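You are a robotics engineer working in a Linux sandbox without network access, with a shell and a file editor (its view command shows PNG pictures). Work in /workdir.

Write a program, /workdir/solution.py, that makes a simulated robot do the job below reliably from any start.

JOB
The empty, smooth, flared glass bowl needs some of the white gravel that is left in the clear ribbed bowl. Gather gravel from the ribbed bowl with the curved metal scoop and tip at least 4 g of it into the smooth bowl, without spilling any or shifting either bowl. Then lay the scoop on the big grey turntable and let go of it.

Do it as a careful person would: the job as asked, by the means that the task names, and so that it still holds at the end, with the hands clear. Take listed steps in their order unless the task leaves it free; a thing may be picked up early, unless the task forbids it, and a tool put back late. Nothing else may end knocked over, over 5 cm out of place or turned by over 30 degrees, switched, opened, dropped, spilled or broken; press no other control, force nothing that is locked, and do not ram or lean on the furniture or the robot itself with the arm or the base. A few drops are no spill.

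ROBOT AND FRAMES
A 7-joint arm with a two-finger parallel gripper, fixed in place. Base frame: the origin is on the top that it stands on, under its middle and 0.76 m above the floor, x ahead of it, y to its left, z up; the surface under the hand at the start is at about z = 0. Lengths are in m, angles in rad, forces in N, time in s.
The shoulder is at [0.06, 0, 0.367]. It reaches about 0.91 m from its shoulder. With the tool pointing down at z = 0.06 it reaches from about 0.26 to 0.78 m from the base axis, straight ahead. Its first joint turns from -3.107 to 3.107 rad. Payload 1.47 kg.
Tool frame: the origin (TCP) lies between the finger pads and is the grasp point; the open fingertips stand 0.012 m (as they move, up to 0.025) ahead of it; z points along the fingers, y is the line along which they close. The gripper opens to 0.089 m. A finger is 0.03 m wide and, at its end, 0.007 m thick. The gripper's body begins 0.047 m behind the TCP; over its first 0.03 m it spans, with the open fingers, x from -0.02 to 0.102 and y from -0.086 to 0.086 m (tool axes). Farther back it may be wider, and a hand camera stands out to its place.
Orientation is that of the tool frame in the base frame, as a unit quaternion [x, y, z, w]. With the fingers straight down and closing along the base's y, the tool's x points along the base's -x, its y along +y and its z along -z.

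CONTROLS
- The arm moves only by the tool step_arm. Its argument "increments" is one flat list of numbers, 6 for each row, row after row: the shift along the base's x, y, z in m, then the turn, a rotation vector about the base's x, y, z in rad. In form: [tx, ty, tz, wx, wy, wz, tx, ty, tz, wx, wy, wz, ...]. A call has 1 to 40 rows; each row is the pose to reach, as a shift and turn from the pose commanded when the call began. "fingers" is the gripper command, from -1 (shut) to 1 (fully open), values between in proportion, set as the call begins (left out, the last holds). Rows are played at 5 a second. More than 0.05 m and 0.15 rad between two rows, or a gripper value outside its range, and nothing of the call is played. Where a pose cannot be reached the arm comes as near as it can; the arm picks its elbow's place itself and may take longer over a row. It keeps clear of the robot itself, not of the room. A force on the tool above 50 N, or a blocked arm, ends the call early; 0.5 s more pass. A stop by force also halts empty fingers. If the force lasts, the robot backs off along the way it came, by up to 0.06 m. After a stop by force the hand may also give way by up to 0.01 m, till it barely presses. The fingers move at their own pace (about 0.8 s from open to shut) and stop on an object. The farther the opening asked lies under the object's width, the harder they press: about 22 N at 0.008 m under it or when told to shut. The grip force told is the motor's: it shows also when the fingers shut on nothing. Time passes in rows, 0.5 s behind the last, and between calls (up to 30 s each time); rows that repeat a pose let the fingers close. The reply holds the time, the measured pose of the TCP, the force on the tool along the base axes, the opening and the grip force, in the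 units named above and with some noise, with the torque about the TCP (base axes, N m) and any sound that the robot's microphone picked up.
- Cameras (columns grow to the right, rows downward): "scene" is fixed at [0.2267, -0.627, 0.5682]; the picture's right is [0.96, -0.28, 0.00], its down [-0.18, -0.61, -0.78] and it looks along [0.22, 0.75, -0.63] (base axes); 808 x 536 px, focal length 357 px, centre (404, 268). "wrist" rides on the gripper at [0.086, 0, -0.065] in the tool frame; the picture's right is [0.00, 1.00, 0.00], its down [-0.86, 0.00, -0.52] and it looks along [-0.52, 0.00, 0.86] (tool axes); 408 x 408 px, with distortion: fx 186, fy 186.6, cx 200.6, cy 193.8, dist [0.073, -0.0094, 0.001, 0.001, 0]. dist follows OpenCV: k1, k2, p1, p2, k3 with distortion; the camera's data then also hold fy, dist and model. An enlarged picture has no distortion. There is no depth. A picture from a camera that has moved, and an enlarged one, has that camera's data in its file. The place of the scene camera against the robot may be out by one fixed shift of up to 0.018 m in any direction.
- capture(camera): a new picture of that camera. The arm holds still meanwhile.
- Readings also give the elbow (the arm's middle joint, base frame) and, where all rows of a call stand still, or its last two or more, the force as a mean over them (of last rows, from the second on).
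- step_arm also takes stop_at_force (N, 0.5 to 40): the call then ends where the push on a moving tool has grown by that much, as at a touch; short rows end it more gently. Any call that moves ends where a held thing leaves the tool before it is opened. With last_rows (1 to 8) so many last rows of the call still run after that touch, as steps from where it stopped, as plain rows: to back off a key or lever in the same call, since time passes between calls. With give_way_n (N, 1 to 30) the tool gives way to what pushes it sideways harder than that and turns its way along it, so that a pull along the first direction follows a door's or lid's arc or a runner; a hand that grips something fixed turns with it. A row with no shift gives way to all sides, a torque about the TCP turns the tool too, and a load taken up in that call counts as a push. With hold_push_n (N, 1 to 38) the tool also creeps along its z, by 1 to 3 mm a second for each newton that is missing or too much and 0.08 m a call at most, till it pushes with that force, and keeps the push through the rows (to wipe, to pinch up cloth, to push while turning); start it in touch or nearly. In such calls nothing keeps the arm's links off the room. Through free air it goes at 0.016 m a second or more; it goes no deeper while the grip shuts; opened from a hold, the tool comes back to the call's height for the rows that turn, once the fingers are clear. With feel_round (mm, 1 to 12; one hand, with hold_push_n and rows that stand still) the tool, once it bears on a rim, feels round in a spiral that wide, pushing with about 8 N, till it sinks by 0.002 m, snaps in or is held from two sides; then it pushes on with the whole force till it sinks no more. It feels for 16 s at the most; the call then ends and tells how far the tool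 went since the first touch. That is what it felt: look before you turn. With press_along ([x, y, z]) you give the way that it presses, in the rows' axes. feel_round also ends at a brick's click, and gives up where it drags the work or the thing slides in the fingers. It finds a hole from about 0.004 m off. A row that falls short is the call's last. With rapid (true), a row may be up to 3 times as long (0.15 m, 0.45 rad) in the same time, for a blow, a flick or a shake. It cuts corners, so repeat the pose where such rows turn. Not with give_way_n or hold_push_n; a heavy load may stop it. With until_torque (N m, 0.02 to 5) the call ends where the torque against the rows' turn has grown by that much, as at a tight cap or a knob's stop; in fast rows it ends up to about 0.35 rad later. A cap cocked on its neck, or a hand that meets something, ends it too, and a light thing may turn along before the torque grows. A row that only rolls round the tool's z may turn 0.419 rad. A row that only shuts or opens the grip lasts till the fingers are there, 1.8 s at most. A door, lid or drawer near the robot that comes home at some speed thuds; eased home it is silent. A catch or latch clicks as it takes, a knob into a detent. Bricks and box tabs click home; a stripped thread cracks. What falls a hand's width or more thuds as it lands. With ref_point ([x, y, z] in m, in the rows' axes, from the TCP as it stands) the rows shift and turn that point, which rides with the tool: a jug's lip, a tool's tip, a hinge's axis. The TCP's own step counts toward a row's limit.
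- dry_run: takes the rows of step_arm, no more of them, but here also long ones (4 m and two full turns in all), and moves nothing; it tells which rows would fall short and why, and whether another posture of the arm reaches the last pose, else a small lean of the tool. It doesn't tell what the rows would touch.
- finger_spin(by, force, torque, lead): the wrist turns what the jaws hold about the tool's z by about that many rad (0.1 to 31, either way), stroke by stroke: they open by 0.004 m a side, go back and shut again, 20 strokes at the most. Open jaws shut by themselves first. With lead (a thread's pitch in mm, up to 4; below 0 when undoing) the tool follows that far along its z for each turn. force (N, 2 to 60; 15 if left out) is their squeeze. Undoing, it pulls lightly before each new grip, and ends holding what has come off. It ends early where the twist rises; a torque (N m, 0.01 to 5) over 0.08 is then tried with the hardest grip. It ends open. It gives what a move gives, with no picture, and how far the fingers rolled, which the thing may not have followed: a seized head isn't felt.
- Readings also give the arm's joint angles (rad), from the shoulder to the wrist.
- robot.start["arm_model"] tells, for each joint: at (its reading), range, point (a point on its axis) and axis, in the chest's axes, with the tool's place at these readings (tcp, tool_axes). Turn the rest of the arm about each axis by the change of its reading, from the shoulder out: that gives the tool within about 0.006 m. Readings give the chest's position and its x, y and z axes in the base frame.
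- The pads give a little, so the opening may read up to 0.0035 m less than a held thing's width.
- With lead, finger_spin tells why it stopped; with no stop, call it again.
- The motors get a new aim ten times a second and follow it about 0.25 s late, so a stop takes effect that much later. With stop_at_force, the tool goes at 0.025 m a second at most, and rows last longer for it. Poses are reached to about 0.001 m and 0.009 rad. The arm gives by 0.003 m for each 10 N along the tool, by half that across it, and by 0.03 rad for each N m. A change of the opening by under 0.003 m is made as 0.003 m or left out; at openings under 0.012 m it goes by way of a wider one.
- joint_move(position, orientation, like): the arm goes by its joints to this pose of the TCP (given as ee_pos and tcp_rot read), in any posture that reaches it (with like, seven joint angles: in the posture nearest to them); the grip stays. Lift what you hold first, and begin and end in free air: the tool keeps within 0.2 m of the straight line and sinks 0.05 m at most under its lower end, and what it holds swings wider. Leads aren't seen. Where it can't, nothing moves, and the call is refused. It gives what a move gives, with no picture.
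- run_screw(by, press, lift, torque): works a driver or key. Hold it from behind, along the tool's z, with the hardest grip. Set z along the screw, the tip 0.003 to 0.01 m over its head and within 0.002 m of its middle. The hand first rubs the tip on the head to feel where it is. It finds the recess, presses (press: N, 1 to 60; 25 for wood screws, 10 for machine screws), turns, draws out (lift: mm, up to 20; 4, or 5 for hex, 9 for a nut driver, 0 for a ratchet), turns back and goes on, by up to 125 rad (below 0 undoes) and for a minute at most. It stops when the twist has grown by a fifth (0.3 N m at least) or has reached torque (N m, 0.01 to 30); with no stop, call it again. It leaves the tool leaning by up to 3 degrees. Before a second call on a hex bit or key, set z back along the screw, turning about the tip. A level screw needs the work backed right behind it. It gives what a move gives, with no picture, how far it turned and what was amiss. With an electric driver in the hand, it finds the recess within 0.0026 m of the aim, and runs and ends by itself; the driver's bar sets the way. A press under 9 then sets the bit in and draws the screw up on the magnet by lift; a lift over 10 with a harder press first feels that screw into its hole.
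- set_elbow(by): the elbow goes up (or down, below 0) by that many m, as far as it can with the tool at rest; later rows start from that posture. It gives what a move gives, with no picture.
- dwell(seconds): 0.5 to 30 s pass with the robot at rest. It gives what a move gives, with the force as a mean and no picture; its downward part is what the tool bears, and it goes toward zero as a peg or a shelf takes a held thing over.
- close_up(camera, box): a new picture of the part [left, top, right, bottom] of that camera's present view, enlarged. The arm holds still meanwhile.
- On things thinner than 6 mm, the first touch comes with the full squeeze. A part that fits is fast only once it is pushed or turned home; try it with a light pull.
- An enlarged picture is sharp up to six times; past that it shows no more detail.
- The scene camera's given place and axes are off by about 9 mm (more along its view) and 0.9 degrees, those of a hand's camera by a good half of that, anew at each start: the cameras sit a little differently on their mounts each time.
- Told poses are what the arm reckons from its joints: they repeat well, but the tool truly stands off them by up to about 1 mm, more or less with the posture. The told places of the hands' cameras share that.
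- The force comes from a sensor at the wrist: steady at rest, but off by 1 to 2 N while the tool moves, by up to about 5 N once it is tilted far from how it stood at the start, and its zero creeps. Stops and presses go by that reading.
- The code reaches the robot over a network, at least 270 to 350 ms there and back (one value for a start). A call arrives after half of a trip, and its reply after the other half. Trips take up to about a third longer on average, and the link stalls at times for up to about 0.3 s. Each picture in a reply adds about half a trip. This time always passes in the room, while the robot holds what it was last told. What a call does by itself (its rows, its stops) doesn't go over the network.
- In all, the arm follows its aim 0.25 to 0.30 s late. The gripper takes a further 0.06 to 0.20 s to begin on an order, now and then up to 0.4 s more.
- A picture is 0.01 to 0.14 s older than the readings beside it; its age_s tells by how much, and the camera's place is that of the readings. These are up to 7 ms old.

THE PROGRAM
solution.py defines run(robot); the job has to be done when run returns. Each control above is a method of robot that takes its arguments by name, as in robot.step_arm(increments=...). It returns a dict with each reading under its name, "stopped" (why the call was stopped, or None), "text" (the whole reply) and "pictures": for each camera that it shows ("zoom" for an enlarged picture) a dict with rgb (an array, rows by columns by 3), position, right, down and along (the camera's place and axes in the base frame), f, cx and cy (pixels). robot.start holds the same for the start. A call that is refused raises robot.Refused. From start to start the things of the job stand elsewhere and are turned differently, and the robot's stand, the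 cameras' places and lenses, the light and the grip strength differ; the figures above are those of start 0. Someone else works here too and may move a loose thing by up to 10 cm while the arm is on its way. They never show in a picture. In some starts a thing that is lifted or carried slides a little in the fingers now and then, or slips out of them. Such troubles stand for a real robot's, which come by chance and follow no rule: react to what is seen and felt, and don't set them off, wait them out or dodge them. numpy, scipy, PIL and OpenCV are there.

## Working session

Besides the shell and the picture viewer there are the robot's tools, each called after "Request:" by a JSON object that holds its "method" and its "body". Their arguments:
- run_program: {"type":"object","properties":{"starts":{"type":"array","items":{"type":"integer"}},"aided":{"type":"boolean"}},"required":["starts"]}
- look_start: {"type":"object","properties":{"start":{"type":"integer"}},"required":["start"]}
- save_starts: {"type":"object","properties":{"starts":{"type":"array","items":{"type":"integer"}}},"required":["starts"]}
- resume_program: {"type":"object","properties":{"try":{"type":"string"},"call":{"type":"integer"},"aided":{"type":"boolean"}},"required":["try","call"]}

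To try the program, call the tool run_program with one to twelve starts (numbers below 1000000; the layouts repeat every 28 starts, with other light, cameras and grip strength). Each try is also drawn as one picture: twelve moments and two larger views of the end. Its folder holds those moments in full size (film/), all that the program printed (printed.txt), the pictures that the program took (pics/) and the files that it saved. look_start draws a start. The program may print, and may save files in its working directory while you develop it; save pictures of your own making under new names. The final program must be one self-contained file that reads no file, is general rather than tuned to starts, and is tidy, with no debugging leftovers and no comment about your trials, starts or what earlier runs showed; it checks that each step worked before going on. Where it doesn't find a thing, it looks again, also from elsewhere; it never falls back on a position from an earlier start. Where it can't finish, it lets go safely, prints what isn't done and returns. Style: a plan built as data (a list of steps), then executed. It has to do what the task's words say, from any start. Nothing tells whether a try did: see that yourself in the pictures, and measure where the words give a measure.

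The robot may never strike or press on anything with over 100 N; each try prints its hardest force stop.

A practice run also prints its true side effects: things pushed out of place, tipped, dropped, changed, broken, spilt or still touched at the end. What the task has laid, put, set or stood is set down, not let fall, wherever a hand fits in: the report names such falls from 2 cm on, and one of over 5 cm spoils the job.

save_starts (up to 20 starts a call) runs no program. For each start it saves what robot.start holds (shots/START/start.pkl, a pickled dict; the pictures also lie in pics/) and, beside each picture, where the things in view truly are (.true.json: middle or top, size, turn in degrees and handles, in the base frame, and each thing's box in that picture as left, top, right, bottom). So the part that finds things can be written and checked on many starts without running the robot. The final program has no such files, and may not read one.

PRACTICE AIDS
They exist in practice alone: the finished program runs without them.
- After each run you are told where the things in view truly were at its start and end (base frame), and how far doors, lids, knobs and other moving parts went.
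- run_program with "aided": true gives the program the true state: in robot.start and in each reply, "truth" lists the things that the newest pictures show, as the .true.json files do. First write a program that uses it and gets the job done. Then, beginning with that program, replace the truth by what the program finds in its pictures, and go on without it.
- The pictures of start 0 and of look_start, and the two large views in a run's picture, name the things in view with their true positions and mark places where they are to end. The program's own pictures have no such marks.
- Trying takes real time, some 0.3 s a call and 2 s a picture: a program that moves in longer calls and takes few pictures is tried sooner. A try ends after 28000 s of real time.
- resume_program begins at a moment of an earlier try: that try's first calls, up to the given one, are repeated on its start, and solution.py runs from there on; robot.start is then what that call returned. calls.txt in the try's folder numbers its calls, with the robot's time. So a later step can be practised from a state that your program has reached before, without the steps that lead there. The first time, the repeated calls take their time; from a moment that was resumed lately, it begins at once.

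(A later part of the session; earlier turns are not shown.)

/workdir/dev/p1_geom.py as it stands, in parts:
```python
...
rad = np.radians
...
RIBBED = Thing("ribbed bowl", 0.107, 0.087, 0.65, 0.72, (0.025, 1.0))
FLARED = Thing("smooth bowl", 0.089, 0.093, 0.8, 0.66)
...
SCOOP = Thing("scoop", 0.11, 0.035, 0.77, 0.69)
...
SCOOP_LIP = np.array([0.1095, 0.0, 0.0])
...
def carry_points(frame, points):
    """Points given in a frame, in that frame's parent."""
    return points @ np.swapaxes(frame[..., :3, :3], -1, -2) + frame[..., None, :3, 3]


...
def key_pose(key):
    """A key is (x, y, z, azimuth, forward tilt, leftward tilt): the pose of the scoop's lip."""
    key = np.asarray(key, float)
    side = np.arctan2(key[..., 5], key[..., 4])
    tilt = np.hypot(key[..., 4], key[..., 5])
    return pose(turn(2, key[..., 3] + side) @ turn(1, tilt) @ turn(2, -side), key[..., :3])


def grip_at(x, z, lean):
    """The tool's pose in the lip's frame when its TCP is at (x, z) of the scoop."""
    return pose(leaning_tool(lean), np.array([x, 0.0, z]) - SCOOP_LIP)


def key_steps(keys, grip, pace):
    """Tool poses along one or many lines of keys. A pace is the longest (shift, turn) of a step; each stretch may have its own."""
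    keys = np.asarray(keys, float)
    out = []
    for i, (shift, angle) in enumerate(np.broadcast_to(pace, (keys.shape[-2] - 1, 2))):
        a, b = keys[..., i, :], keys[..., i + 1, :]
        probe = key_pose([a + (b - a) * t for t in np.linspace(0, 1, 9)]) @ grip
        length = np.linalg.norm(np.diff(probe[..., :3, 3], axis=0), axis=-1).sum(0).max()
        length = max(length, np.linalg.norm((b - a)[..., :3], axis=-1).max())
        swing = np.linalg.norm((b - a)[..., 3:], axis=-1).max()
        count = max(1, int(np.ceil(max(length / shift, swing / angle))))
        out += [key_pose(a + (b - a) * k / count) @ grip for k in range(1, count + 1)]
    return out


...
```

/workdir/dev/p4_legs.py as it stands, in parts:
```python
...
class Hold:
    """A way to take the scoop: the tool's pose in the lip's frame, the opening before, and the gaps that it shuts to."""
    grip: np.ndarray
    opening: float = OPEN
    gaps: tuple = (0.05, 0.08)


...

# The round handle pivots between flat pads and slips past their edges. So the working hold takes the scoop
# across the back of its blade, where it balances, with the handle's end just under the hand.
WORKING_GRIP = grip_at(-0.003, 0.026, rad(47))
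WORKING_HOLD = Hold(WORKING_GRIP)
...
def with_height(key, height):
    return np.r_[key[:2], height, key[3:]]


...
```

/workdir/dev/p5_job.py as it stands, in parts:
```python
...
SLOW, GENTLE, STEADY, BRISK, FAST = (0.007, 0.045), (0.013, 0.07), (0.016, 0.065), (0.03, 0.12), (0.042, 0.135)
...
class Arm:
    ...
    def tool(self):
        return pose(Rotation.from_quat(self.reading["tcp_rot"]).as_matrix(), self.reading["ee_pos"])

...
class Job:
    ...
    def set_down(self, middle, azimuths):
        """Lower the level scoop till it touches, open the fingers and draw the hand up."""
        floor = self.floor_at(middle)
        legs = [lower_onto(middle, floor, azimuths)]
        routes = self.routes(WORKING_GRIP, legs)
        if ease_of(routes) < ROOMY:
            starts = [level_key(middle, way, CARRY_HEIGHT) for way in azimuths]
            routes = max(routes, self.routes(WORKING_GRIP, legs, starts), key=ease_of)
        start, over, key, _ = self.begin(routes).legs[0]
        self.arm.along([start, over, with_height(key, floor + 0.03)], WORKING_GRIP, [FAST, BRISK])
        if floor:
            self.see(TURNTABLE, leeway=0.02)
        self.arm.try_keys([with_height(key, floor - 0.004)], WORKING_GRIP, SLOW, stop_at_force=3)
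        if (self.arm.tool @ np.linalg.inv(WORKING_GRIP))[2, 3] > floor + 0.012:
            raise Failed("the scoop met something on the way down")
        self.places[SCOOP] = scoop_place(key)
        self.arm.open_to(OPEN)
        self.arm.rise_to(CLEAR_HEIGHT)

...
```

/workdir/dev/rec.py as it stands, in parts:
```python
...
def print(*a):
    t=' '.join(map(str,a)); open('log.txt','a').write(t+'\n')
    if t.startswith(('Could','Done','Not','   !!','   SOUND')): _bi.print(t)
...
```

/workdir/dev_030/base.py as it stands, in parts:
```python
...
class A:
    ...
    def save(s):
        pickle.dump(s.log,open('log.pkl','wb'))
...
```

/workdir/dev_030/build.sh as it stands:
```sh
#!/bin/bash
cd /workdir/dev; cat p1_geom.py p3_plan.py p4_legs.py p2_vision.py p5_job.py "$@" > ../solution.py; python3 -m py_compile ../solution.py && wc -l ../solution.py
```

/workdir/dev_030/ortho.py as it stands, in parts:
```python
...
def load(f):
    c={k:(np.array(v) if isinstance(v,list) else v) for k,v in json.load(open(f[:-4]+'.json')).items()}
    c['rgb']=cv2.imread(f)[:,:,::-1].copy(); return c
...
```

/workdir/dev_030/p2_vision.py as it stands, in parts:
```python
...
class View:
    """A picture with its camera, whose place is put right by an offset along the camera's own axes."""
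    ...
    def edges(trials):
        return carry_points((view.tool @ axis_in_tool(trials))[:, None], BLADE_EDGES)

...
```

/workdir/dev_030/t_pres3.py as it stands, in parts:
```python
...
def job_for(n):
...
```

```bash
cd /workdir; grep -n "WORKING_GRIP =\|WORKING_HOLD =\|HANDLE_GRIP\|GRIP =" runs/0{19,20,21,22,23,24,25,26,27,28,29}_*/solution.py | awk -F: '{split($1,a,"/"); split(a[2],b,"_"); k=b[1]" "$3; if(!(k in s)){s[k]=1; print k}}' | cut -c1-160
```

```text
019 WORKING_GRIP = grip_at(-0.055, 0.028, rad(60))
019 WORKING_HOLD = Hold(WORKING_GRIP)
020 WORKING_GRIP = grip_at(-0.055, 0.028, rad(60))
020 WORKING_HOLD = Hold(WORKING_GRIP)
021 WORKING_GRIP = grip_at(-0.055, 0.028, rad(60))
021 WORKING_HOLD = Hold(WORKING_GRIP)
022 WORKING_GRIP = grip_at(-0.055, 0.028, rad(60))
022 WORKING_HOLD = Hold(WORKING_GRIP)
023 WORKING_GRIP = grip_at(-0.055, 0.028, rad(60))
023 WORKING_HOLD = Hold(WORKING_GRIP)
024 WORKING_GRIP = grip_at(-0.055, 0.028, rad(60))
024 WORKING_HOLD = Hold(WORKING_GRIP)
025 WORKING_GRIP = grip_at(-0.003, 0.026, rad(58))
025 WORKING_HOLD = Hold(WORKING_GRIP)
026 WORKING_GRIP = grip_at(-0.003, 0.026, rad(47))
026 WORKING_HOLD = Hold(WORKING_GRIP)
027 WORKING_GRIP = grip_at(-0.003, 0.026, rad(47))
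027 WORKING_HOLD = Hold(WORKING_GRIP)
028 WORKING_GRIP = grip_at(-0.003, 0.026, rad(47))
028 WORKING_HOLD = Hold(WORKING_GRIP)
029 WORKING_GRIP = grip_at(-0.003, 0.026, rad(47))
029 WORKING_HOLD = Hold(WORKING_GRIP)
```

```bash
cd /workdir; for r in 020_start52 021_start52 022_start49 022_start52 023_start49 023_start52 025_start52 026_start52 028_start52; do echo == $r; cut -c1-170 runs/$r/printed.txt | head -24; done | cut -c1-150 | head -120
```

```text
== 020_start52
neck35
Traceback (most recent call last):
  File "solution.py", line 1334, in run
    print(name); take(job,h); wander(job,14); put(job)
                 ~~~~^^^^^^^
  File "solution.py", line 1318, in take
    job.reach_for_scoop(hold); job.arm.close(hold); job.arm.holding=None; report(job,'closed')
    ~~~~~~~~~~~~~~~~~~~^^^^^^
  File "solution.py", line 1101, in reach_for_scoop
    self.arm.along([self.scoop_key(level, ahead)], hold.grip, STEADY, stop_at_force=8, fingers=finger_command(opening))
    ~~~~~~~~~~~~~~^^^^^^^^^^^^^^^^^^^^^^^^^^^^^^^^^^^^^^^^^^^^^^^^^^^^^^^^^^^^^^^^^^^^^^^^^^^^^^^^^^^^^^^^^^^^^^^^^^^^^
  File "solution.py", line 917, in along
    raise Failed(f"the arm stopped short ({self.reading['stopped'] or 'out of reach'})")
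<run_path>.Failed: the arm stopped short (stopped in row 3: the force on the tool changed by as much as was asked; the commanded pose now lies on the 
== 021_start52
neck35
closed t 8.8 gap 0.0195 F 21.7 h [-14.8  -0.3  -5.3] c [36.3 -2.1 35. ] ang 51.7 tilt 0 None
lifted t 10.9 gap 0.0 F 11.5 h [-85.8 -12.   67.3] c [-34.3 -12.3 108. ] ang 51.6 tilt 4 stopped in row 4: the held thing left the tool; the commanded
0 t 13.8 gap 0.0 F 11.2 h [ -82.9 -103.6  129.5] c [ -31.9 -103.1  170.2] ang 51.4 tilt 0 None
lies {'name': 'metal scoop', 'centre': [0.282, 0.278, 0.021], 'size': [0.219, 0.075, 0.041], 'yaw': 20.0, 'tilt': 0, 'foot_top_z': [0.0, 0.041], 'hand
bulge35
closed t 34.0 gap 0.0221 F 22.2 h [11.2 -0.9 13.1] c [62.4 -1.5 54.2] ang 51.2 tilt 1 None
lifted t 36.1 gap 0.0 F 15.7 h [-56.2   5.2  89.1] c [ -4.6   2.4 129.2] ang 52.1 tilt 24 stopped in row 4: the held thing left the tool; the commande
0 t 39.0 gap 0.0 F 15.7 h [-55.2 -89.  150.5] c [ -3.9 -92.7 191.8] ang 51.2 tilt 21 None
lies {'name': 'metal scoop', 'centre': [0.292, 0.281, 0.021], 'size': [0.219, 0.075, 0.041], 'yaw': 21.0, 'tilt': 21, 'foot_top_z': [-0.012, 0.054], '
deep60
closed t 57.9 gap 0.0208 F 21.6 h [-8.5 -0.4 -9.2] c [23.2 -2.2 47.9] ang 29.1 tilt 25 None
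lifted t 60.0 gap 0.0 F 17.3 h [-94.7  -8.   35.2] c [-65.6  -9.8  93.8] ang 26.3 tilt 1 stopped in row 4: the held thing left the tool; the commanded
0 t 62.8 gap 0.0 F 16.8 h [-120.4 -101.9   93.9] c [ -91.3 -103.9  152.6] ang 26.3 tilt 0 None
lies {'name': 'metal scoop', 'centre': [0.297, 0.275, 0.021], 'size': [0.219, 0.075, 0.041], 'yaw': 22.0, 'tilt': 0, 'foot_top_z': [0.0, 0.041], 'hand
== 022_start49
30
closed t 11.6 gap 0.0728 F 27.6 h [-55.9   0.4 -31.1] c [-1.1 -0.3  5.2] ang 56.6 tilt 0 None
4 t 28.3 gap 0.0721 F 25.6 h [-55.1   1.8 -31.8] c [-0.2  1.   4.3] ang 56.7 tilt 2 None
5 t 31.2 gap 0.0712 F 23.5 h [-54.6   1.5 -31.5] c [0.3 0.8 4.8] ang 56.6 tilt 5 None
9 t 43.2 gap 0.0712 F 24.0 h [-54.8   1.7 -31.6] c [0.2 1.3 4.4] ang 56.8 tilt 6 None
10 t 46.1 gap 0.0712 F 24.3 h [-54.5   1.6 -31.4] c [-0.4  0.5  4.2] ang 56.6 tilt 5 None
11 t 48.9 gap 0.0692 F 25.3 h [-54.7   0.3 -30.5] c [0.3 2.  5. ] ang 57.2 tilt 13 None
weight [-0.3, 0.1, -1.1]
lies {'name': 'metal scoop', 'centre': [0.297, 0.238, 0.021], 'size': [0.219, 0.075, 0.041], 'yaw': -175.0, 'tilt': 0, 'foot_top_z': [0.0, 0.041], 'ha
55
there is no clear way
45
there is no clear way
55
there is no clear way
== 022_start52
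30
closed t 9.2 gap 0.0728 F 21.9 h [-57.3   1.9 -31.5] c [-2.1  0.1  4.7] ang 56.7 tilt 1 None
6 t 30.1 gap 0.0728 F 21.6 h [-57.2   1.5 -31.6] c [-2.4  0.6  4.6] ang 56.5 tilt 0 None
7 t 33.0 gap 0.0728 F 21.8 h [-57.1   2.2 -30.9] c [-1.7  0.3  4.9] ang 57.1 tilt 1 None
10 t 41.1 gap 0.0728 F 21.8 h [-56.8   1.1 -30.8] c [-2.8 -0.   4.9] ang 56.5 tilt 0 None
11 t 43.8 gap 0.0715 F 19.2 h [-57.2   1.4 -32. ] c [-2.   0.6  3.6] ang 57.2 tilt 4 None
12 t 46.5 gap 0.0704 F 17.1 h [-57.2   0.7 -29.9] c [-2.1  2.1  6.3] ang 56.7 tilt 9 None
15 t 54.9 gap 0.0669 F 21.5 h [-55.1  -0.  -31.7] c [0.6 2.1 2.7] ang 58.4 tilt 19 None
weight [0.5, 0.0, -0.9]
lies {'name': 'metal scoop', 'centre': [0.26, 0.289, 0.021], 'size': [0.219, 0.075, 0.041], 'yaw': 19.0, 'tilt': 0, 'foot_top_z': [0.0, 0.041], 'handl
55
closed t 74.0 gap 0.0715 F 22.4 h [-44.6  -1.1 -50.6] c [-4.6  0.6  0.9] ang 37.8 tilt 8 None
1 t 81.8 gap 0.0715 F 21.7 h [-44.4  -0.9 -51.3] c [-4.  -0.2  0.3] ang 38.1 tilt 7 None
2 t 84.7 gap 0.0715 F 21.6 h [-44.5  -0.8 -50.7] c [-3.9  0.9  0.4] ang 38.5 tilt 8 None
7 t 98.2 gap 0.0715 F 21.6 h [-43.9  -0.4 -51. ] c [-4.4  1.1  0.9] ang 37.3 tilt 7 None
8 t 101.1 gap 0.0715 F 21.6 h [-44.4   0.  -51.4] c [-4.3  1.3  0.4] ang 37.7 tilt 8 None
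10 t 106.8 gap 0.0715 F 21.6 h [-44.5  -0.3 -50.8] c [-3.7  1.4  1.3] ang 38.0 tilt 7 None
11 t 109.7 gap 0.0715 F 21.6 h [-43.4  -0.7 -50.8] c [-3.4  0.3  1.1] ang 37.6 tilt 8 None
13 t 115.5 gap 0.0715 F 21.8 h [-44.3  -1.  -50.1] c [-4.  -0.5  1.6] ang 37.9 tilt 7 None
weight [0.5, -0.2, -0.9]
lies {'name': 'metal scoop', 'centre': [0.258, 0.292, 0.021], 'size': [0.219, 0.075, 0.041], 'yaw': 17.0, 'tilt': 0, 'foot_top_z': [0.0, 0.041], 'hand
45
closed t 139.5 gap 0.0728 F 21.6 h [-47.2   0.8 -44.5] c [-3.  -0.   4.9] ang 41.8 tilt 1 None
2 t 150.1 gap 0.0723 F 21.2 h [-45.9  -0.  -44.8] c [-2.  -0.3  4.3] ang 41.8 tilt 1 None
== 023_start49
closed t 11.5 gap 0.0728 F 27.4 h [-55.4   1.3 -30.2] c [-0.5  0.5  6. ] ang 56.7 tilt 0 None
lifted t 13.8 gap 0.0009 F 2.4 h [-104.    12.7   56.5] c [-49.   12.   92.5] ang 56.8 tilt 21 stopped in row 4: the held thing left the tool; the com
0 t 19.1 gap 0.0 F 20.0 h [-140.   112.3   95. ] c [-85.  111.4 131. ] ang 56.8 tilt 21 None
== 023_start52
closed t 9.8 gap 0.072 F 21.8 h [-44.9   0.7 -53. ] c [-3.4  1.3 -2.1] ang 39.1 tilt 11 None
2 t 27.2 gap 0.0707 F 19.2 h [-45.4   1.6 -51.8] c [-2.8  1.8 -2.6] ang 40.9 tilt 14 None
5 t 42.5 gap 0.0696 F 17.7 h [-44.9   0.7 -53.1] c [-2.   2.2 -3.4] ang 40.8 tilt 16 None
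14 t 88.7 gap 0.0688 F 19.6 h [-44.    1.3 -53.2] c [-1.4  1.6 -4. ] ang 40.9 tilt 18 None
25 t 145.5 gap 0.0664 F 19.5 h [-44.1   0.8 -52.9] c [ 0.4  3.3 -4.7] ang 42.7 tilt 23 None
28 t 160.8 gap 0.0653 F 20.7 h [-43.7   1.1 -53.3] c [ 1.7  3.6 -5.8] ang 43.7 tilt 26 None
32 t 181.4 gap 0.0637 F 17.7 h [-43.5   0.9 -52.6] c [ 3.1  3.8 -7.4] ang 45.8 tilt 30 None
34 t 191.6 gap 0.0621 F 19.4 h [-44.6   1.2 -50.6] c [ 3.6  3.3 -5.9] ang 47.2 tilt 35 None
35 t 196.7 gap 0.06 F 21.1 h [-45.1  -0.1 -48.7] c [ 3.1  2.9 -4.4] ang 47.4 tilt 38 None
36 t 201.8 gap 0.0589 F 17.5 h [-45.1   0.2 -47.9] c [ 3.6  3.2 -3.9] ang 47.9 tilt 41 None
37 t 205.7 gap 0.0019 F 2.6 h [-674.8  225.2  576. ] c [-703.6  185.   534. ] ang -145.6 tilt 12 stopped in row 13: the held thing left the tool; the 
== 025_start52
Could not take the scoop: the scoop sits badly in the fingers.
Could not take the scoop: the scoop sits badly in the fingers.
Could not take the scoop: the scoop sits badly in the fingers.
Could not take the scoop: the scoop sits badly in the fingers.
Could not take the scoop: the scoop sits badly in the fingers.
Could not take the scoop: the scoop sits badly in the fingers.
Could not take the scoop: the scoop sits badly in the fingers.
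Could not take the scoop: the scoop sits badly in the fingers.
Could not take the scoop: the scoop sits badly in the fingers.
Could not take the scoop: the scoop sits badly in the fingers.
Could not take the scoop: the scoop sits badly in the fingers.
Could not take the scoop: the scoop sits badly in the fingers.
Not done: only about 0 g of gravel were seen in the smooth bowl.
Not done: the scoop has not been seen to lie on the turntable.
== 026_start52
Could not take the scoop: the scoop has left the fingers.
Could not take the scoop: the scoop has left the fingers.
   !! ribbed bowl moved 4 mm at t=115.3
Could not tip the gravel into the smooth bowl: there is no clear way.
   SOUND ['heard: thud']
Could not lay the scoop on the turntable: the scoop has left the fingers.
Could not take the scoop: there is no clear way.
Could not take the scoop: there is no clear way.
Could not take the scoop: there is no clear way.
Could not take the scoop: there is no clear way.
Could not take the scoop: there is no clear way.
Could not take the scoop: there is no clear way.
```

```bash
cd /workdir; for r in 019_start52 018_start49 018_start52 024_start53 024_start55; do echo == $r; ls runs/$r | head -5 | tr '\n' ' '; (cat runs/$r/log.txt 2>/dev/null || cat runs/$r/printed.txt) | grep -v "r0.6\|r0.04" | cut -c1-130 | head -22; done; sed -n '/# ---- experiment/,$p' runs/028_start52/solution.py | tail -12; cat runs/028_start52/printed.txt | cut -c1-140 | head -30
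```

```text
== 019_start52
calls.txt film film.png pics printed.txt closed t 13.1 gap 0.0728 F 21.7 h [-57.7   1.3 -26.1] c [-3.   0.6 10.2] ang 56.5 tilt 0 None
lifted t 15.3 gap 0.0728 F 21.7 h [-59.3   1.9 -25.7] c [-4.2  0.3 10.7] ang 56.5 tilt 0 None
0 t 18.1 gap 0.0728 F 22.0 h [-58.    1.5 -25.4] c [-3.2  0.8 11. ] ang 56.4 tilt 0 None
1 t 21.1 gap 0.0728 F 21.9 h [-58.6   0.7 -26.2] c [-3.9  0.  10.1] ang 56.5 tilt 0 None
2 t 23.8 gap 0.0728 F 21.7 h [-57.2   1.1 -26. ] c [-3.3  0.1  9.9] ang 56.4 tilt 0 None
3 t 26.6 gap 0.0728 F 21.3 h [-57.7   1.3 -26.3] c [-3.   0.6 10. ] ang 56.4 tilt 0 None
4 t 29.3 gap 0.0715 F 18.9 h [-58.    1.5 -27.6] c [-2.9  1.   8. ] ang 57.1 tilt 6 None
5 t 32.2 gap 0.0715 F 19.5 h [-57.8   1.9 -27.4] c [-2.4  1.3  7.9] ang 57.4 tilt 5 None
6 t 35.0 gap 0.0715 F 18.9 h [-56.9   2.1 -26.9] c [-1.6  1.   8.5] ang 57.4 tilt 5 None
7 t 37.6 gap 0.0707 F 17.8 h [-57.8   0.4 -25.9] c [-1.4  1.1  8.8] ang 58.5 tilt 9 None
8 t 40.3 gap 0.0704 F 21.4 h [-57.6   1.5 -25.7] c [-0.9  2.2  8.5] ang 58.9 tilt 9 None
9 t 43.0 gap 0.0704 F 21.4 h [-57.3   1.3 -26.1] c [-1.4  1.6  7.4] ang 59.1 tilt 9 None
10 t 45.9 gap 0.0704 F 21.2 h [-57.1   1.  -25.9] c [-2.   2.2  8.3] ang 58.2 tilt 9 None
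11 t 48.9 gap 0.0696 F 19.3 h [-56.6   1.4 -26.7] c [-1.   2.5  6.7] ang 59.1 tilt 12 None
12 t 51.9 gap 0.0696 F 19.8 h [-57.4   1.6 -26.9] c [-1.5  2.   6.6] ang 59.1 tilt 12 None
13 t 54.8 gap 0.0696 F 19.3 h [-57.2   1.3 -27. ] c [-0.5  1.9  7. ] ang 59.1 tilt 12 None
14 t 57.5 gap 0.0696 F 19.4 h [-56.7   0.8 -26.6] c [-1.   2.   6.7] ang 59.1 tilt 12 None
15 t 60.2 gap 0.0696 F 19.3 h [-57.2   1.1 -27. ] c [-0.4  1.7  6.8] ang 59.2 tilt 12 None
16 t 62.9 gap 0.0696 F 19.4 h [-57.4   0.8 -26.3] c [-0.9  2.3  7.3] ang 59.2 tilt 12 None
17 t 65.7 gap 0.0696 F 19.1 h [-57.3   1.3 -27.3] c [-0.6  1.7  6.8] ang 59.0 tilt 12 None
18 t 68.4 gap 0.0696 F 18.7 h [-56.8   0.7 -26. ] c [-0.9  1.8  6.8] ang 59.6 tilt 12 None
19 t 71.2 gap 0.0696 F 19.3 h [-57.1   1.  -27. ] c [-0.6  2.4  6.7] ang 59.2 tilt 12 None
== 018_start49
001_start.pkl 002_findthings.pkl 003_findthings.pkl 004_findthings.pkl 005_findthings.pkl findthings t=0.0
presentscoop t=9.2
      #7 scoop r0.13 [0/0 a0.89 v0.63] [57/-4 a0.76 v0.50] [96/2 a0.32 v0.19]
      #8 scoop r0.13 [0/0 a0.80 v0.61] [101/-69 a0.49 v0.52] [92/-134 a0.37 v0.54]
      close [1] 0.0219
takescoop t=45.6
      #9 scoop r0.13 [1/0 a0.84 v1.00] [51/175 a0.53 v0.74] [49/-178 a0.53 v0.70]
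      #10 scoop r0.13 [1/1 a0.86 v1.00] [50/-178 a0.68 v0.60] [48/179 a0.57 v0.62]
      close [] 0.0216
      #11 slide [ -0.6  -0.2  -0.8   1.4 -12.1] a0.92 gap 0.0216
      study_blade -> 0
   stop: row 6: the held thing left the tool; th [-0.5, 0.0, -0.2] z 0.1999 scoopz 0.021 t 68.4
Could not take the scoop: the scoop has left the fingers.
findthings t=73.3
presentscoop t=76.7
takescoop t=76.7
      #14 scoop r0.13 [0/0 a0.84 v1.00] [47/-177 a0.54 v0.75] [57/-173 a0.50 v0.64]
      #15 scoop r0.13 [1/1 a0.86 v1.00] [127/-177 a0.77 v0.48] [48/-178 a0.63 v0.62]
      close [] 0.0216
      #16 slide [-0.5  0.5 -0.8 -1.8 16.3] a0.92 gap 0.0216
      study_blade -> 0
   stop: row 6: the held thing left the tool; th [-0.3, 0.2, -0.4] z 0.2 scoopz 0.024 t 104.8
== 018_start52
001_start.pkl 002_findthings.pkl 003_findthings.pkl 004_findthings.pkl 005_findthings.pkl findthings t=0.0
presentscoop t=7.6
takescoop t=7.6
      #7 scoop r0.13 [2/0 a0.80 v1.00] [62/-174 a0.59 v0.60] [38/-177 a0.53 v0.79]
      #8 scoop r0.13 [2/0 a0.81 v1.00] [66/-177 a0.68 v0.52] [38/-171 a0.55 v0.73]
      close [] 0.0216
      #9 slide [-3.1  2.9  2.8  0.5 -9.8] a0.78 gap 0.0203
      study_blade -> 0
gather t=40.0
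      route ease 0.95 [[30.0, 42.0, 50.0], [-10.0, -4.0, 0.0], [-16.0, 37.0, -26.0]]
      #10 slide [-3.5 -3.9  5.8  0.6 -6.4] a0.73 gap 0.016
      study_blade -> 0
      #11 ribbed r0.13 [4 a0.79 v0.53 gnan] [48 a0.28 v0.46 gnan] [98 a0.17 v0.43 gnan]
      route ease 1.00 [[30.0, 42.0, 50.0], [-10.0, -4.0, 0.0], [-15.0, 37.0, -26.0]]
      #12 ribbed r0.13 [2 a0.91 v0.67 g0.139] [121 a0.21 v0.35 g0.007] [51 a0.17 v0.67 g0.128]
      #13 slide [-4.9  0.4  6.9 -3.9 -8.5] a0.58 gap 0.0157
      study_blade -> 2
tip t=75.2
      route ease 0.68 [[-14.0, -4.0, 0.0], [-20.0, 37.0, -26.0]]
   stop: row 20: the held thing left the tool; t [-0.1, -0.3, -0.3] z 0.1808 scoopz 0.052 t 81.0
Could not tip the gravel into the smooth bowl: the scoop has left the fingers.
findthings t=85.8
== 024_start53
001_start.pkl 002_findthings.pkl 003_findthings.pkl 004_findthings.pkl 005_findthings.pkl findthings t=0.0
presentscoop t=23.0
      #9 scoop r0.13 [2/-1 a0.82 v0.63] [38/3 a0.70 v0.53] [69/4 a0.27 v0.26]
      #10 scoop r0.13 [2/-1 a0.80 v0.59] [116/61 a0.29 v0.26] [43/-5 a0.23 v0.26]
      close [1] 0.022
takescoop t=51.2
      #11 scoop r0.13 [0/0 a0.80 v1.00] [53/179 a0.50 v0.70] [53/-174 a0.50 v0.66]
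      #12 scoop r0.13 [0/0 a0.79 v1.00] [128/177 a0.70 v0.40] [50/-178 a0.60 v0.61]
      close [] 0.0216
      #13 slide [ -0.1  -0.8  -1.3   2.5 -14.9] a0.92 gap 0.0216
      study_blade -> 0
gather t=74.6
      route ease 0.97 [[120.0, 68.0, 0.0], [120.0, -4.0, 0.0], [126.0, 45.0, 0.0]]
      #14 slide [  0.2  -0.4  -1.5   2.1 -14.8] a0.89 gap 0.0216
      study_blade -> 0
      #15 ribbed r0.13 [7 a0.89 v0.35 gnan] [56 a0.45 v0.32 gnan] [48 a0.29 v0.47 gnan]
      route ease 1.00 [[120.0, 68.0, 0.0], [120.0, -4.0, 0.0], [125.0, 45.0, 0.0]]
      #16 ribbed r0.13 [2 a0.95 v0.35 g0.191] [97 a0.43 v0.36 g0.044] [71 a0.42 v0.40 g0.096]
      #17 slide [ -0.   -0.1  -1.6   1.8 -14.8] a0.85 gap 0.0216
      study_blade -> 6
tip t=111.2
      route ease 1.00 [[119.0, -4.0, 0.0], [125.0, 45.0, 0.0]]
== 024_start55
001_start.pkl 002_findthings.pkl 003_findthings.pkl 004_findthings.pkl 005_findthings.pkl findthings t=0.0
presentscoop t=21.2
      #9 scoop r0.13 [1/0 a0.90 v0.65] [85/0 a0.38 v0.26] [74/0 a0.31 v0.26]
      #10 scoop r0.13 [1/0 a0.86 v0.61] [124/62 a0.37 v0.26] [74/4 a0.28 v0.26]
      close [1] 0.0221
takescoop t=50.2
      #11 scoop r0.13 [0/0 a0.84 v1.00] [42/168 a0.69 v0.74] [128/-179 a0.63 v0.50]
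      #12 scoop r0.13 [0/0 a0.81 v0.97] [122/165 a0.64 v0.42] [52/179 a0.55 v0.59]
      close [] 0.0216
      #13 slide [  0.   -0.8  -0.9   2.5 -15.3] a0.90 gap 0.0216
      study_blade -> 0
gather t=72.3
        H=pose(Rr,c-Rr@c+[0,0,0.005])@G
        arm.open_to(OPEN); arm.try_keys([job.scoop_key(0)],H,SLOW); arm.open_to(0)
def run(robot):
    job=setup(robot)
    for x,lean in ((-0.008,58),(-0.012,58),(-0.016,58)):
        h=Hold(grip_at(x,0.026,rad(lean))); job.key=None; print(x,lean)
        take(job,h)
        if x==-0.012:
            from PIL import Image
            cam=robot.start['pictures']['scene']; d=job.arm.tool[:3,3]-job.arm.tool[:3,2]*.05-cam['position']; u=np.array([d@cam['right'],d@cam['down']])/(d@cam['along'])*cam['f']+[cam['cx'],cam['cy']]
            robot.close_up(camera='scene',box=[int(u[0]-100),int(u[1]-70),int(u[0]+100),int(u[1]+70)])
        job.arm.open_to(OPEN); job.arm.rise_to(.15)
-0.008 58
closed t 9.7 gap 0.0712 F 21.8 h [-37.4  -1.2 -44.6] c [1.6 0.7 7.5] ang 36.8 tilt 9 None
-0.012 58
closed t 19.8 gap 0.0712 F 22.1 h [-30.1   0.6 -40.9] c [ 3.3  0.6 15.4] ang 30.7 tilt 4 None
-0.016 58
closed t 30.7 gap 0.0712 F 22.0 h [-28.5  -0.3 -40.9] c [ 2.9  1.1 16.7] ang 28.6 tilt 3 None
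```

```bash
cd /workdir; cat > dev/t_grip.py <<'E'
import sys; sys.path.insert(0,'dev'); from lib import *
np.set_printoptions(precision=1,suppress=True,linewidth=200)
for run in sys.argv[1:]:
    print(run)
    for f in sorted(glob.glob(f'runs/{run}/*.pkl')):
        d=pickle.load(open(f,'rb'))
        if not d.get('holding'): continue
        pic=d['pictures'].get('zoom') or d['pictures'].get('wrist'); v=View(pic); t=d['known']['metal scoop']
        S=v.tool@np.linalg.inv(WORKING_GRIP); I=np.linalg.inv(S)
        h=carry_points(I,np.array([t['handles'][0][:3]]))[0]+SCOOP_LIP; c=carry_points(I,np.array([t['centre']]))[0]+SCOOP_LIP
        print('  ',f.split('/')[-1][:9],'gap',d['gap'],'h',h*1e3,'c',c*1e3,'tilt',t['tilt'],'handtilt %.0f'%np.degrees(np.arccos(S[2,2])))
E
python3 dev/t_grip.py 030_start57 031_start57 031_start49
```

```text
030_start57
   011_takes gap 0.0727 h [-65.6  -0.2  23.7] c [ 0.2 -0.3 20.2] tilt 0 handtilt 0
   012_gathe gap 0.0716 h [-65.7  -1.4  25.2] c [-0.7 -2.  22.3] tilt 8 handtilt 12
   013_gathe gap 0.0716 h [-66.   -0.6  24.5] c [-0.1 -1.2 21.6] tilt 68 handtilt 69
   014_gathe gap 0.0665 h [-66.6  -0.9  29.4] c [-0.8 -4.  28.4] tilt 6 handtilt 15
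   015_tip.p gap 0.064 h [-65.5  -1.   30. ] c [-0.3 -3.8 28.7] tilt 6 handtilt 30
   016_tip.p gap 0.064 h [-65.8  -0.4  29.9] c [-0.3 -4.  28.8] tilt 47 handtilt 59
031_start57
   011_takes gap 0.0727 h [-66.8  -0.8  24.4] c [-1.9  0.2 20.4] tilt 1 handtilt 1
   012_bring gap 0.0712 h [-67.3  -0.8  27.4] c [-1.6 -1.3 23.4] tilt 7 handtilt 11
   013_gathe gap 0.0703 h [-66.8  -0.7  28.7] c [-1.9 -2.6 25.2] tilt 10 handtilt 17
   014_tip.p gap 0.0684 h [-66.3  -0.3  29. ] c [-1.1 -2.8 27.8] tilt 44 handtilt 55
   015_tip.p gap 0.0684 h [-67.2  -0.2  29.7] c [-1.3 -1.9 27.9] tilt 128 handtilt 136
   016_laysc gap 0.0648 h [-66.1  -1.   31.3] c [-0.9 -4.1 32.3] tilt 24 handtilt 1
031_start49
   011_takes gap 0.0733 h [-66.    0.7  24.2] c [-0.3  1.  20.7] tilt 2 handtilt 1
   012_bring gap 0.0724 h [-65.6   0.   26.2] c [-0.2 -0.4 22.7] tilt 8 handtilt 8
   013_gathe gap 0.0704 h [-64.3  -0.4  29.1] c [ 0.4 -1.9 24.8] tilt 4 handtilt 11
   014_tip.p gap 0.0695 h [-64.9   0.3  29.1] c [ 0.5 -1.9 26.4] tilt 42 handtilt 46
   015_tip.p gap 0.0695 h [-65.2   0.3  29. ] c [ 0.  -1.1 25.7] tilt 126 handtilt 125
   016_laysc gap 0.0683 h [-65.5   0.2  29.7] c [ 0.1 -1.2 27.9] tilt 13 handtilt nan/workdir/dev/t_grip.py:11: RuntimeWarning: invalid value encountered in arccos
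  print('  ',f.split('/')[-1][:9],'gap',d['gap'],'h',h*1e3,'c',c*1e3,'tilt',t['tilt'],'handtilt %.0f'%np.degrees(np.arccos(S[2,2])))
```

```bash
cd /workdir; python3 - <<'E'
from PIL import Image
a=[Image.open(f'runs/{r}/film.png') for r in ('032_start70','032_start72','030_start57')]
print([i.size for i in a])
o=Image.new('RGB',(1860,400))
for k,i in enumerate(a): o.paste(i.crop((10,600,630,1000)),(620*k,0))
o.save('/tmp/e.png')
E
ls runs/032_start72/film | head -20; ls runs/032_start72/*.pkl | sed -n 18,30p
```

```text
[(1280, 1000), (1280, 1000), (1280, 1000)]
00_0s.png
01_18s.png
02_47s.png
03_67s.png
04_88s.png
05_116s.png
06_141s.png
07_181s.png
08_217s.png
09_257s.png
10_322s.png
11_374s.png
runs/032_start72/018_gather.pkl
runs/032_start72/019_tip.pkl
runs/032_start72/020_tip.pkl
runs/032_start72/021_findthings.pkl
runs/032_start72/022_findthings.pkl
runs/032_start72/023_findthings.pkl
runs/032_start72/024_findthings.pkl
runs/032_start72/025_findthings.pkl
runs/032_start72/026_findthings.pkl
runs/032_start72/027_findthings.pkl
runs/032_start72/028_findthings.pkl
runs/032_start72/029_findthings.pkl
runs/032_start72/030_findthings.pkl
```

```bash
cd /workdir; python3 - <<'E'
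import sys; sys.path.insert(0,'dev'); from lib import *
from PIL import Image
ims=[rec('032_start72',20)['pic']['rgb'],rec('032_start72',21)['pic']['rgb']]
for r in ('032_start70','030_start57'):
    fs=sorted(glob.glob(f'runs/{r}/*.pkl')); k=max(i for i,f in enumerate(fs) if '_tip' in f)
    ims.append(pickle.load(open(fs[k+1],'rb'))['pictures']['wrist']['rgb'])
print([i.shape for i in ims])
o=[cv2.resize(np.asarray(i),(408,408)) for i in ims[:1]]+[cv2.resize(np.asarray(i)[40:260,90:310],(408,408),interpolation=cv2.INTER_CUBIC) for i in ims[1:]]
Image.fromarray(np.hstack(o)).save('/tmp/e.png')
E
```

```text
[(408, 408, 3), (408, 408, 3), (408, 408, 3), (408, 408, 3)]
```

View /tmp/e.png

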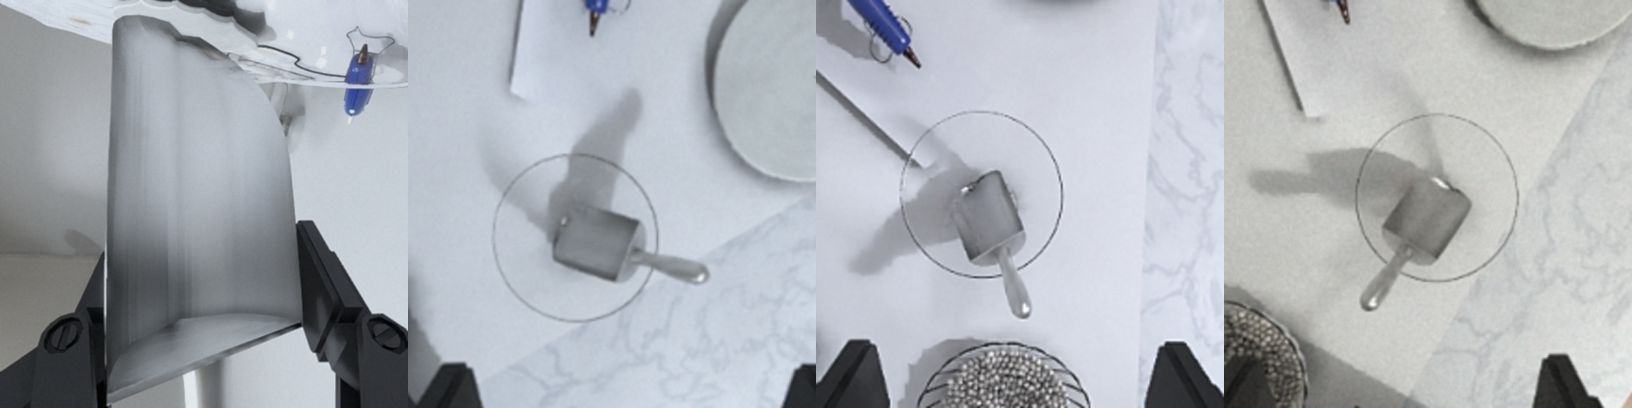

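```bash
cd /workdir/dev && python3 - <<'E'
s=open('p1_geom.py').read()
old=s[s.index("        probe = key_pose([a + (b - a) * t"):s.index("        out += [key_pose(a + (b - a) * k / count)")]
new='''        probe = key_pose(np.linspace(a, b, 9)) @ grip
        length = max(8 * np.linalg.norm(np.diff(probe[..., :3, 3], axis=0), axis=-1).max(),
                     np.linalg.norm((b - a)[..., :3], axis=-1).max())
        swing = 8 * np.linalg.norm(np.diff(probe[..., :3, :3], axis=0), axis=(-2, -1)).max() / np.sqrt(2)
        count = max(1, int(np.ceil(max(length / shift, swing / angle))))
'''
s=s.replace(old,new); open('p1_geom.py','w').write(s)
s=open('p4_legs.py').read()
s=s.replace('''# The round handle pivots between flat pads and slips past their edges. So the working hold takes the scoop
# across the back of its blade, where it balances, with the handle's end just under the hand.
WORKING_GRIP = grip_at(-0.003, 0.026, rad(47))''','''# The round handle pivots between flat pads. So the working hold takes the scoop across the back of its blade,
# where it balances, with the rim across the middle of the pads.
WORKING_GRIP = grip_at(-0.003, 0.039, rad(47))''')
s=s.replace("gaps: tuple = (0.05, 0.08)","gaps: tuple = (0.045, 0.08)")
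open('p4_legs.py','w').write(s)
s=open('p5_job.py').read()
s=s.replace("with_height(key, floor - 0.004)], WORKING_GRIP, SLOW, stop_at_force=3)","with_height(key, floor - 0.015)], WORKING_GRIP, SLOW, stop_at_force=3)")
open('p5_job.py','w').write(s)
E
cd /workdir; export OMP_NUM_THREADS=1 OPENBLAS_NUM_THREADS=1; (python3 dev/t_sim.py 0 0 1 2 3 4 5 6 7 9 11 12 13 14 > /tmp/a.txt 2>&1 & python3 dev/t_sim.py 0 15 16 17 18 19 20 21 22 23 24 25 26 27 > /tmp/b.txt 2>&1; wait); cat /tmp/a.txt /tmp/b.txt | sed -E 's/ [0-9]+s\(\+[0-9]+\)//g; s/ cpu.*//'
```

```text
 0 r  0 | take 1.03j2 w1.03 | brin 1.00 w0.99 | gath 1.00 w1.00 | tip 1.00 w1.02 | lay_ 0.45 w0.25 | held 46
 1 r  0 | take 0.45j3 w0.47 | brin 0.68 w0.47 | gath 0.91 w1.10 | tip 1.00 w1.24 | lay_ 1.00 w1.15 | held 44
 2 r  0 | take 1.11j4 w1.12 | brin 1.00 w1.20 | gath 1.00 w1.26 | tip 1.00 w1.50 | lay_ 1.00 w0.89 | held 44
 3 r  0 | take 1.11j2 w1.11 | brin 0.97 w1.50 | gath 0.97 w1.50 | tip 0.95 w0.95 | lay_ 0.45j3 w0.25 | held 45
 4 r  0 | take 1.02j2 w1.50 | brin 0.99 w1.50 | gath 1.00 w0.98 | tip 1.00 w1.21 | lay_ 1.00 w1.38 | held 43
 5 r  0 | take 0.94j4 w1.02 | brin 0.94 w0.93 | gath 1.00 w1.00 | tip 1.00 w1.01 | lay_ 1.08j3 w0.60 | held 46
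 6 r  0 | pres 1.47j3 w1.48 | take 0.98j2 w1.29 | brin 0.98 w1.50 | gath 0.98 w0.98 | tip 0.98 w0.97 | lay_ 1.00 w0.83 | held 43
 7 r  0 | take 0.78j3 w1.50 | brin 0.78 w0.78 | gath 1.00 w1.04 | tip 1.00 w1.21 | lay_ 0.99 w0.45 | held 42
 9 r  0 | pres 1.49j4 w1.50 | take 0.95j3 w1.10 | brin 0.92 w0.92 | gath 0.94 w1.17 | tip 0.97 w0.97 | lay_ 1.18j3 w1.02 | held 46
11 r  0 | pres 1.02j3 w1.50 | take 1.24j2 w1.23 | brin 1.05j3 w9.00 | gath 1.00 w1.05 | tip 1.00 w1.44 | lay_ 1.00 w1.47 | held 46
12 r  0 | pres 1.26j2 w1.28 | take 1.05j4 w1.25 | brin 1.10j3 w9.00 | gath 1.00 w1.15 | tip 1.00 w1.50 | lay_ 0.41 w0.34 | held 46
13 r  0 | take 0.50j4 w0.50 | brin 0.55 w0.55 | gath 0.67 w0.67 | tip 1.00 w1.02 | lay_ 1.00 w1.22 | held 43
14 r  0 | pres 1.49j1 w1.50 | take 0.75j5 w1.28 | brin 0.75 w0.75 | gath 0.74 w0.72 | tip 0.81 w0.72 | lay_ 0.45j3 w0.25 | held 46
15 r  0 | take 1.07j2 w1.06 | brin 0.90 w1.50 | gath 0.90 w1.07 | tip 0.90 w0.91 | lay_ 1.06j3 w0.87 | held 45
16 r  0 | take 0.80j3 w0.82 | brin 0.86 w0.82 | gath 0.86 w0.87 | tip 0.96 w0.96 | lay_ 1.00 w0.92 | held 43
17 r  0 | take 1.05j3 w1.05 | bring_scoop FAILED there is no clear way | held 3
18 r  0 | take 0.88j3 w1.10 | brin 0.94 w0.98 | gath 0.94 w1.07 | tip 1.00 w1.29 | lay_ 1.00 w0.91 | held 43
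19 r  0 | take 0.94j2 w0.94 | brin 0.98 w0.99 | gath 1.00 w1.02 | tip 1.00 w1.00 | lay_ 0.58j2 w0.39 | held 46
20 r  0 | take 0.86j2 w1.50 | brin 0.72 w0.79 | gath 0.70 w0.80 | tip 0.70 w0.70 | lay_ 1.01j2 w0.86 | held 46
21 r  0 | pres 1.23j2 w1.23 | take 0.53j2 w0.53 | brin 0.84 w1.35 | gath 0.98 w1.10 | tip 0.97 w0.98 | lay_ 0.47 w0.38 | held 43
22 r  0 | take 1.01j2 w1.50 | brin 1.00 w1.14 | gath 1.00 w1.14 | tip 1.00 w1.16 | lay_ 0.62 w0.50 | held 45
23 r  0 | take 1.13j3 w1.50 | brin 0.95 w1.20 | gath 0.95 w1.29 | tip 0.95 w0.95 | lay_ 1.10j3 w0.51 | held 46
24 r  0 | take 0.85j4 w1.50 | brin 0.74 w0.91 | gath 0.74 w0.85 | tip 0.74 w0.74 | lay_ 1.00 w1.13 | held 45
25 r  0 | take 0.53j3 w0.53 | brin 1.03j4 w9.00 | gath 1.00 w1.17 | tip 1.00 w1.35 | lay_ 1.00 w0.90 | held 48
26 r  0 | pres 1.14j2 w1.14 | take 1.09j2 w1.09 | brin 0.85 w1.47 | gath 0.92 w1.08 | tip 0.91 w0.91 | lay_ 0.72 w0.54 | held 44
27 r  0 | take 0.55j4 w0.81 | brin 0.54 w0.54 | gath 0.68 w0.67 | tip 0.79 w0.67 | lay_ 1.00 w1.41 | held 44
```

```bash
cd /workdir; cat dev/t_reach2.py | head -40; python3 - <<'E'
import sys; sys.path.insert(0,'dev'); from t_pres3 import *
for n in (11,12,17,21,24):
    j=job_for(n); print(n,j.places[RIBBED],np.linalg.norm(j.places[RIBBED]).round(3),j.places[FLARED])
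E
```

```text
import sys; sys.path.insert(0,'dev'); from t_reach import *
bowl=np.array([.815,.417]); B=np.r_[bowl,0]
def show(side,tilts,cut,off):
    best=None
    for az in rad(np.arange(-60,30,5)):
        keys=stroke(az,side,tilts,cut,off,bowl); s=spare(key_pose(keys)@grip_of(-10))
        if best is None or s.min()>best[0]: best=(s.min(),az,s,keys)
    _,az,s,keys=best
    ks=np.concatenate([np.linspace(a,b,2,endpoint=False) for a,b in zip(keys,keys[1:])]+[keys[-1:]]); T=key_pose(ks)
    print(side,tilts,off,cut,'az',round(np.degrees(az)),'spare',(s*1e3).round().astype(int),'\n   blade',(clear(carry_points(T,BL)-B).min(1)*1e3).round().astype(int),'low',(carry_points(T,BL)[...,2].min(1)*1e3).round().astype(int),'\n   f-10',(clear(carry_points(T@grip_of(-10),FT)-B).min(1)*1e3).round().astype(int),'f-18',(clear(carry_points(T@grip_of(-18),FT)-B).min(1)*1e3).round().astype(int))
show(-43,(66,66,60,42,21),CUTTING,.0186)
show(-43,(66,66,60,42,21),CUTTING,.008)
C2=[(-0.03,0.078),(-0.025,0.039),(0.02,0.036),(0.04,0.05),(0.05,0.075)]
show(-43,(66,66,62,46,24),C2,.008)
show(-45,(70,70,64,48,26),C2,.008)
show(-45,(70,70,64,48,26),C2,.004)
show(-48,(72,72,66,50,28),C2,.012)
11 [ 0.852 -0.288] 0.899 [ 0.619 -0.272]
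12 [ 0.796 -0.269] 0.84 [ 0.54  -0.261]
17 [0.815 0.417] 0.915 [0.633 0.22 ]
21 [0.781 0.422] 0.888 [0.579 0.229]
24 [0.806 0.399] 0.899 [0.631 0.235]
```

Request:
{"method": "save_starts", "body": {"starts": [101,129,157,185,213,241,269,297,108,136,164,192,95,123,96,124,105,133]}}

```text
shots/101: start.pkl, pics/000_scene.true.json, pics/000_wrist.true.json
shots/129: start.pkl, pics/000_scene.true.json, pics/000_wrist.true.json
shots/157: start.pkl, pics/000_scene.true.json, pics/000_wrist.true.json
shots/185: start.pkl, pics/000_scene.true.json, pics/000_wrist.true.json
shots/213: start.pkl, pics/000_scene.true.json, pics/000_wrist.true.json
shots/241: start.pkl, pics/000_scene.true.json, pics/000_wrist.true.json
shots/269: start.pkl, pics/000_scene.true.json, pics/000_wrist.true.json
shots/297: start.pkl, pics/000_scene.true.json, pics/000_wrist.true.json
shots/108: start.pkl, pics/000_scene.true.json, pics/000_wrist.true.json
shots/136: start.pkl, pics/000_scene.true.json, pics/000_wrist.true.json
shots/164: start.pkl, pics/000_scene.true.json, pics/000_wrist.true.json
shots/192: start.pkl, pics/000_scene.true.json, pics/000_wrist.true.json
shots/95: start.pkl, pics/000_scene.true.json, pics/000_wrist.true.json
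shots/123: start.pkl, pics/000_scene.true.json, pics/000_wrist.true.json
shots/96: start.pkl, pics/000_scene.true.json, pics/000_wrist.true.json
shots/124: start.pkl, pics/000_scene.true.json, pics/000_wrist.true.json
shots/105: start.pkl, pics/000_scene.true.json, pics/000_wrist.true.json
shots/133: start.pkl, pics/000_scene.true.json, pics/000_wrist.true.json
```

```bash
cd /workdir; python3 - <<'E'
import sys; sys.path.insert(0,'dev'); from t_pres3 import *
for n in (17,101,129,157,185,24,108,136,11,95,123):
    j=job_for(n); print(n,j.places[RIBBED],j.places[FLARED],j.places[SCOOP])
E
cat dev/t_reach.py
```

```text
17 [0.815 0.417] [0.633 0.22 ] [0.28040711 0.34570693 4.31096325]
101 [0.815 0.417] [0.633 0.22 ] [0.28040711 0.34570693 4.31096325]
129 [0.815 0.417] [0.633 0.22 ] [0.28040711 0.34570693 4.31096325]
157 [0.815 0.417] [0.633 0.22 ] [0.28040711 0.34570693 4.31096325]
185 [0.815 0.416] [0.633 0.22 ] [0.28040711 0.34570693 4.31096325]
24 [0.806 0.399] [0.631 0.235] [0.26485048 0.2815269  3.5081118 ]
108 [0.806 0.399] [0.631 0.235] [0.26485048 0.2815269  3.5081118 ]
136 [0.806 0.399] [0.631 0.235] [0.26485048 0.2815269  3.5081118 ]
11 [ 0.852 -0.288] [ 0.619 -0.272] [ 0.31650012 -0.00711676  5.48033385]
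95 [ 0.852 -0.288] [ 0.619 -0.272] [ 0.31650012 -0.00711676  5.48033385]
123 [ 0.852 -0.288] [ 0.619 -0.272] [ 0.31650012 -0.00711676  5.48033385]
import sys,time; sys.path.insert(0,'dev'); from t_clear import *; import pickle
st=pickle.load(open('shots/17/start.pkl','rb')); K=Kinematics(st); SH=np.array([.06,0,.367])
T,p,a=K.forward(np.zeros((1,7))); W=carry_points(np.linalg.inv(T[0]),p[0,5:6])[0]; OFF=np.hypot(*W[:2]); BACK=W[2]
def spare(T):
    c=T[...,:3,3]+BACK*T[...,:3,2]; d=SH-c; h=(d*T[...,:3,2]).sum(-1); r=np.sqrt((d*d).sum(-1)-h*h)
    return .6456-np.hypot(r-OFF,h)
def stroke(az,side,tilts,cut,off,bowl=np.zeros(2)):
    sine,way=np.sin(rad(side)),az+rad(side)
    edge=np.array([-0.024*sine**2,0.039*sine,0.007+0.019*sine**2])
    middle=bowl+off*np.sign(sine)*heading(way-np.pi/2)
    return np.array([edge_key(edge,np.r_[middle+past*heading(way),h],az,t,rad(side)) for (past,h),t in zip(cut,tilts)])
def judge(keys,bowl,rolls=(-18,-10,10,18)):
    ks=np.concatenate([np.linspace(a,b,4,endpoint=False) for a,b in zip(keys,keys[1:])]+[keys[-1:]]); T=key_pose(ks); B=np.r_[bowl,0]
    return ([spare(key_pose(keys)@grip_of(r)) for r in rolls],clear(carry_points(T,BL)-B).min(),[clear(carry_points(T@grip_of(r),FT)-B).min() for r in rolls])
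if __name__=='__main__':
    bowl=np.array([.815,.417]); print(W)
    for side,tilts,shift,off in [(-43,(66,66,60,42,21),0,.0186),(-43,(60,60,55,40,21),0,.0186),(-43,(55,55,50,36,18),0,.0186),(-50,(60,60,55,40,21),0,.0235),(-50,(66,66,60,42,21),0,.0235),(-58,(60,60,55,40,21),0,.029),(-58,(66,66,60,42,21),0,.029),(-43,(66,66,60,42,21),-.01,.0186),(-43,(66,66,60,42,21),0,.008),(-43,(60,60,55,40,21),0,.008)]:
        best=None
        for az in rad(np.arange(-90,90,5)):
            keys=stroke(az,side,tilts,[(p+shift,h) for p,h in CUTTING],off,bowl); s,c,f=judge(keys,bowl)
            if best is None or s[1].min()>best[0]: best=(s[1].min(),az,s,c,f)
        _,az,s,c,f=best; print(side,tilts,shift,off,'az',round(np.degrees(az)),'spare',[int(x.min()*1e3) for x in s],(s[1]*1e3).round(),'blade %d'%(c*1e3),'finger',(np.array(f)*1e3).round())
```

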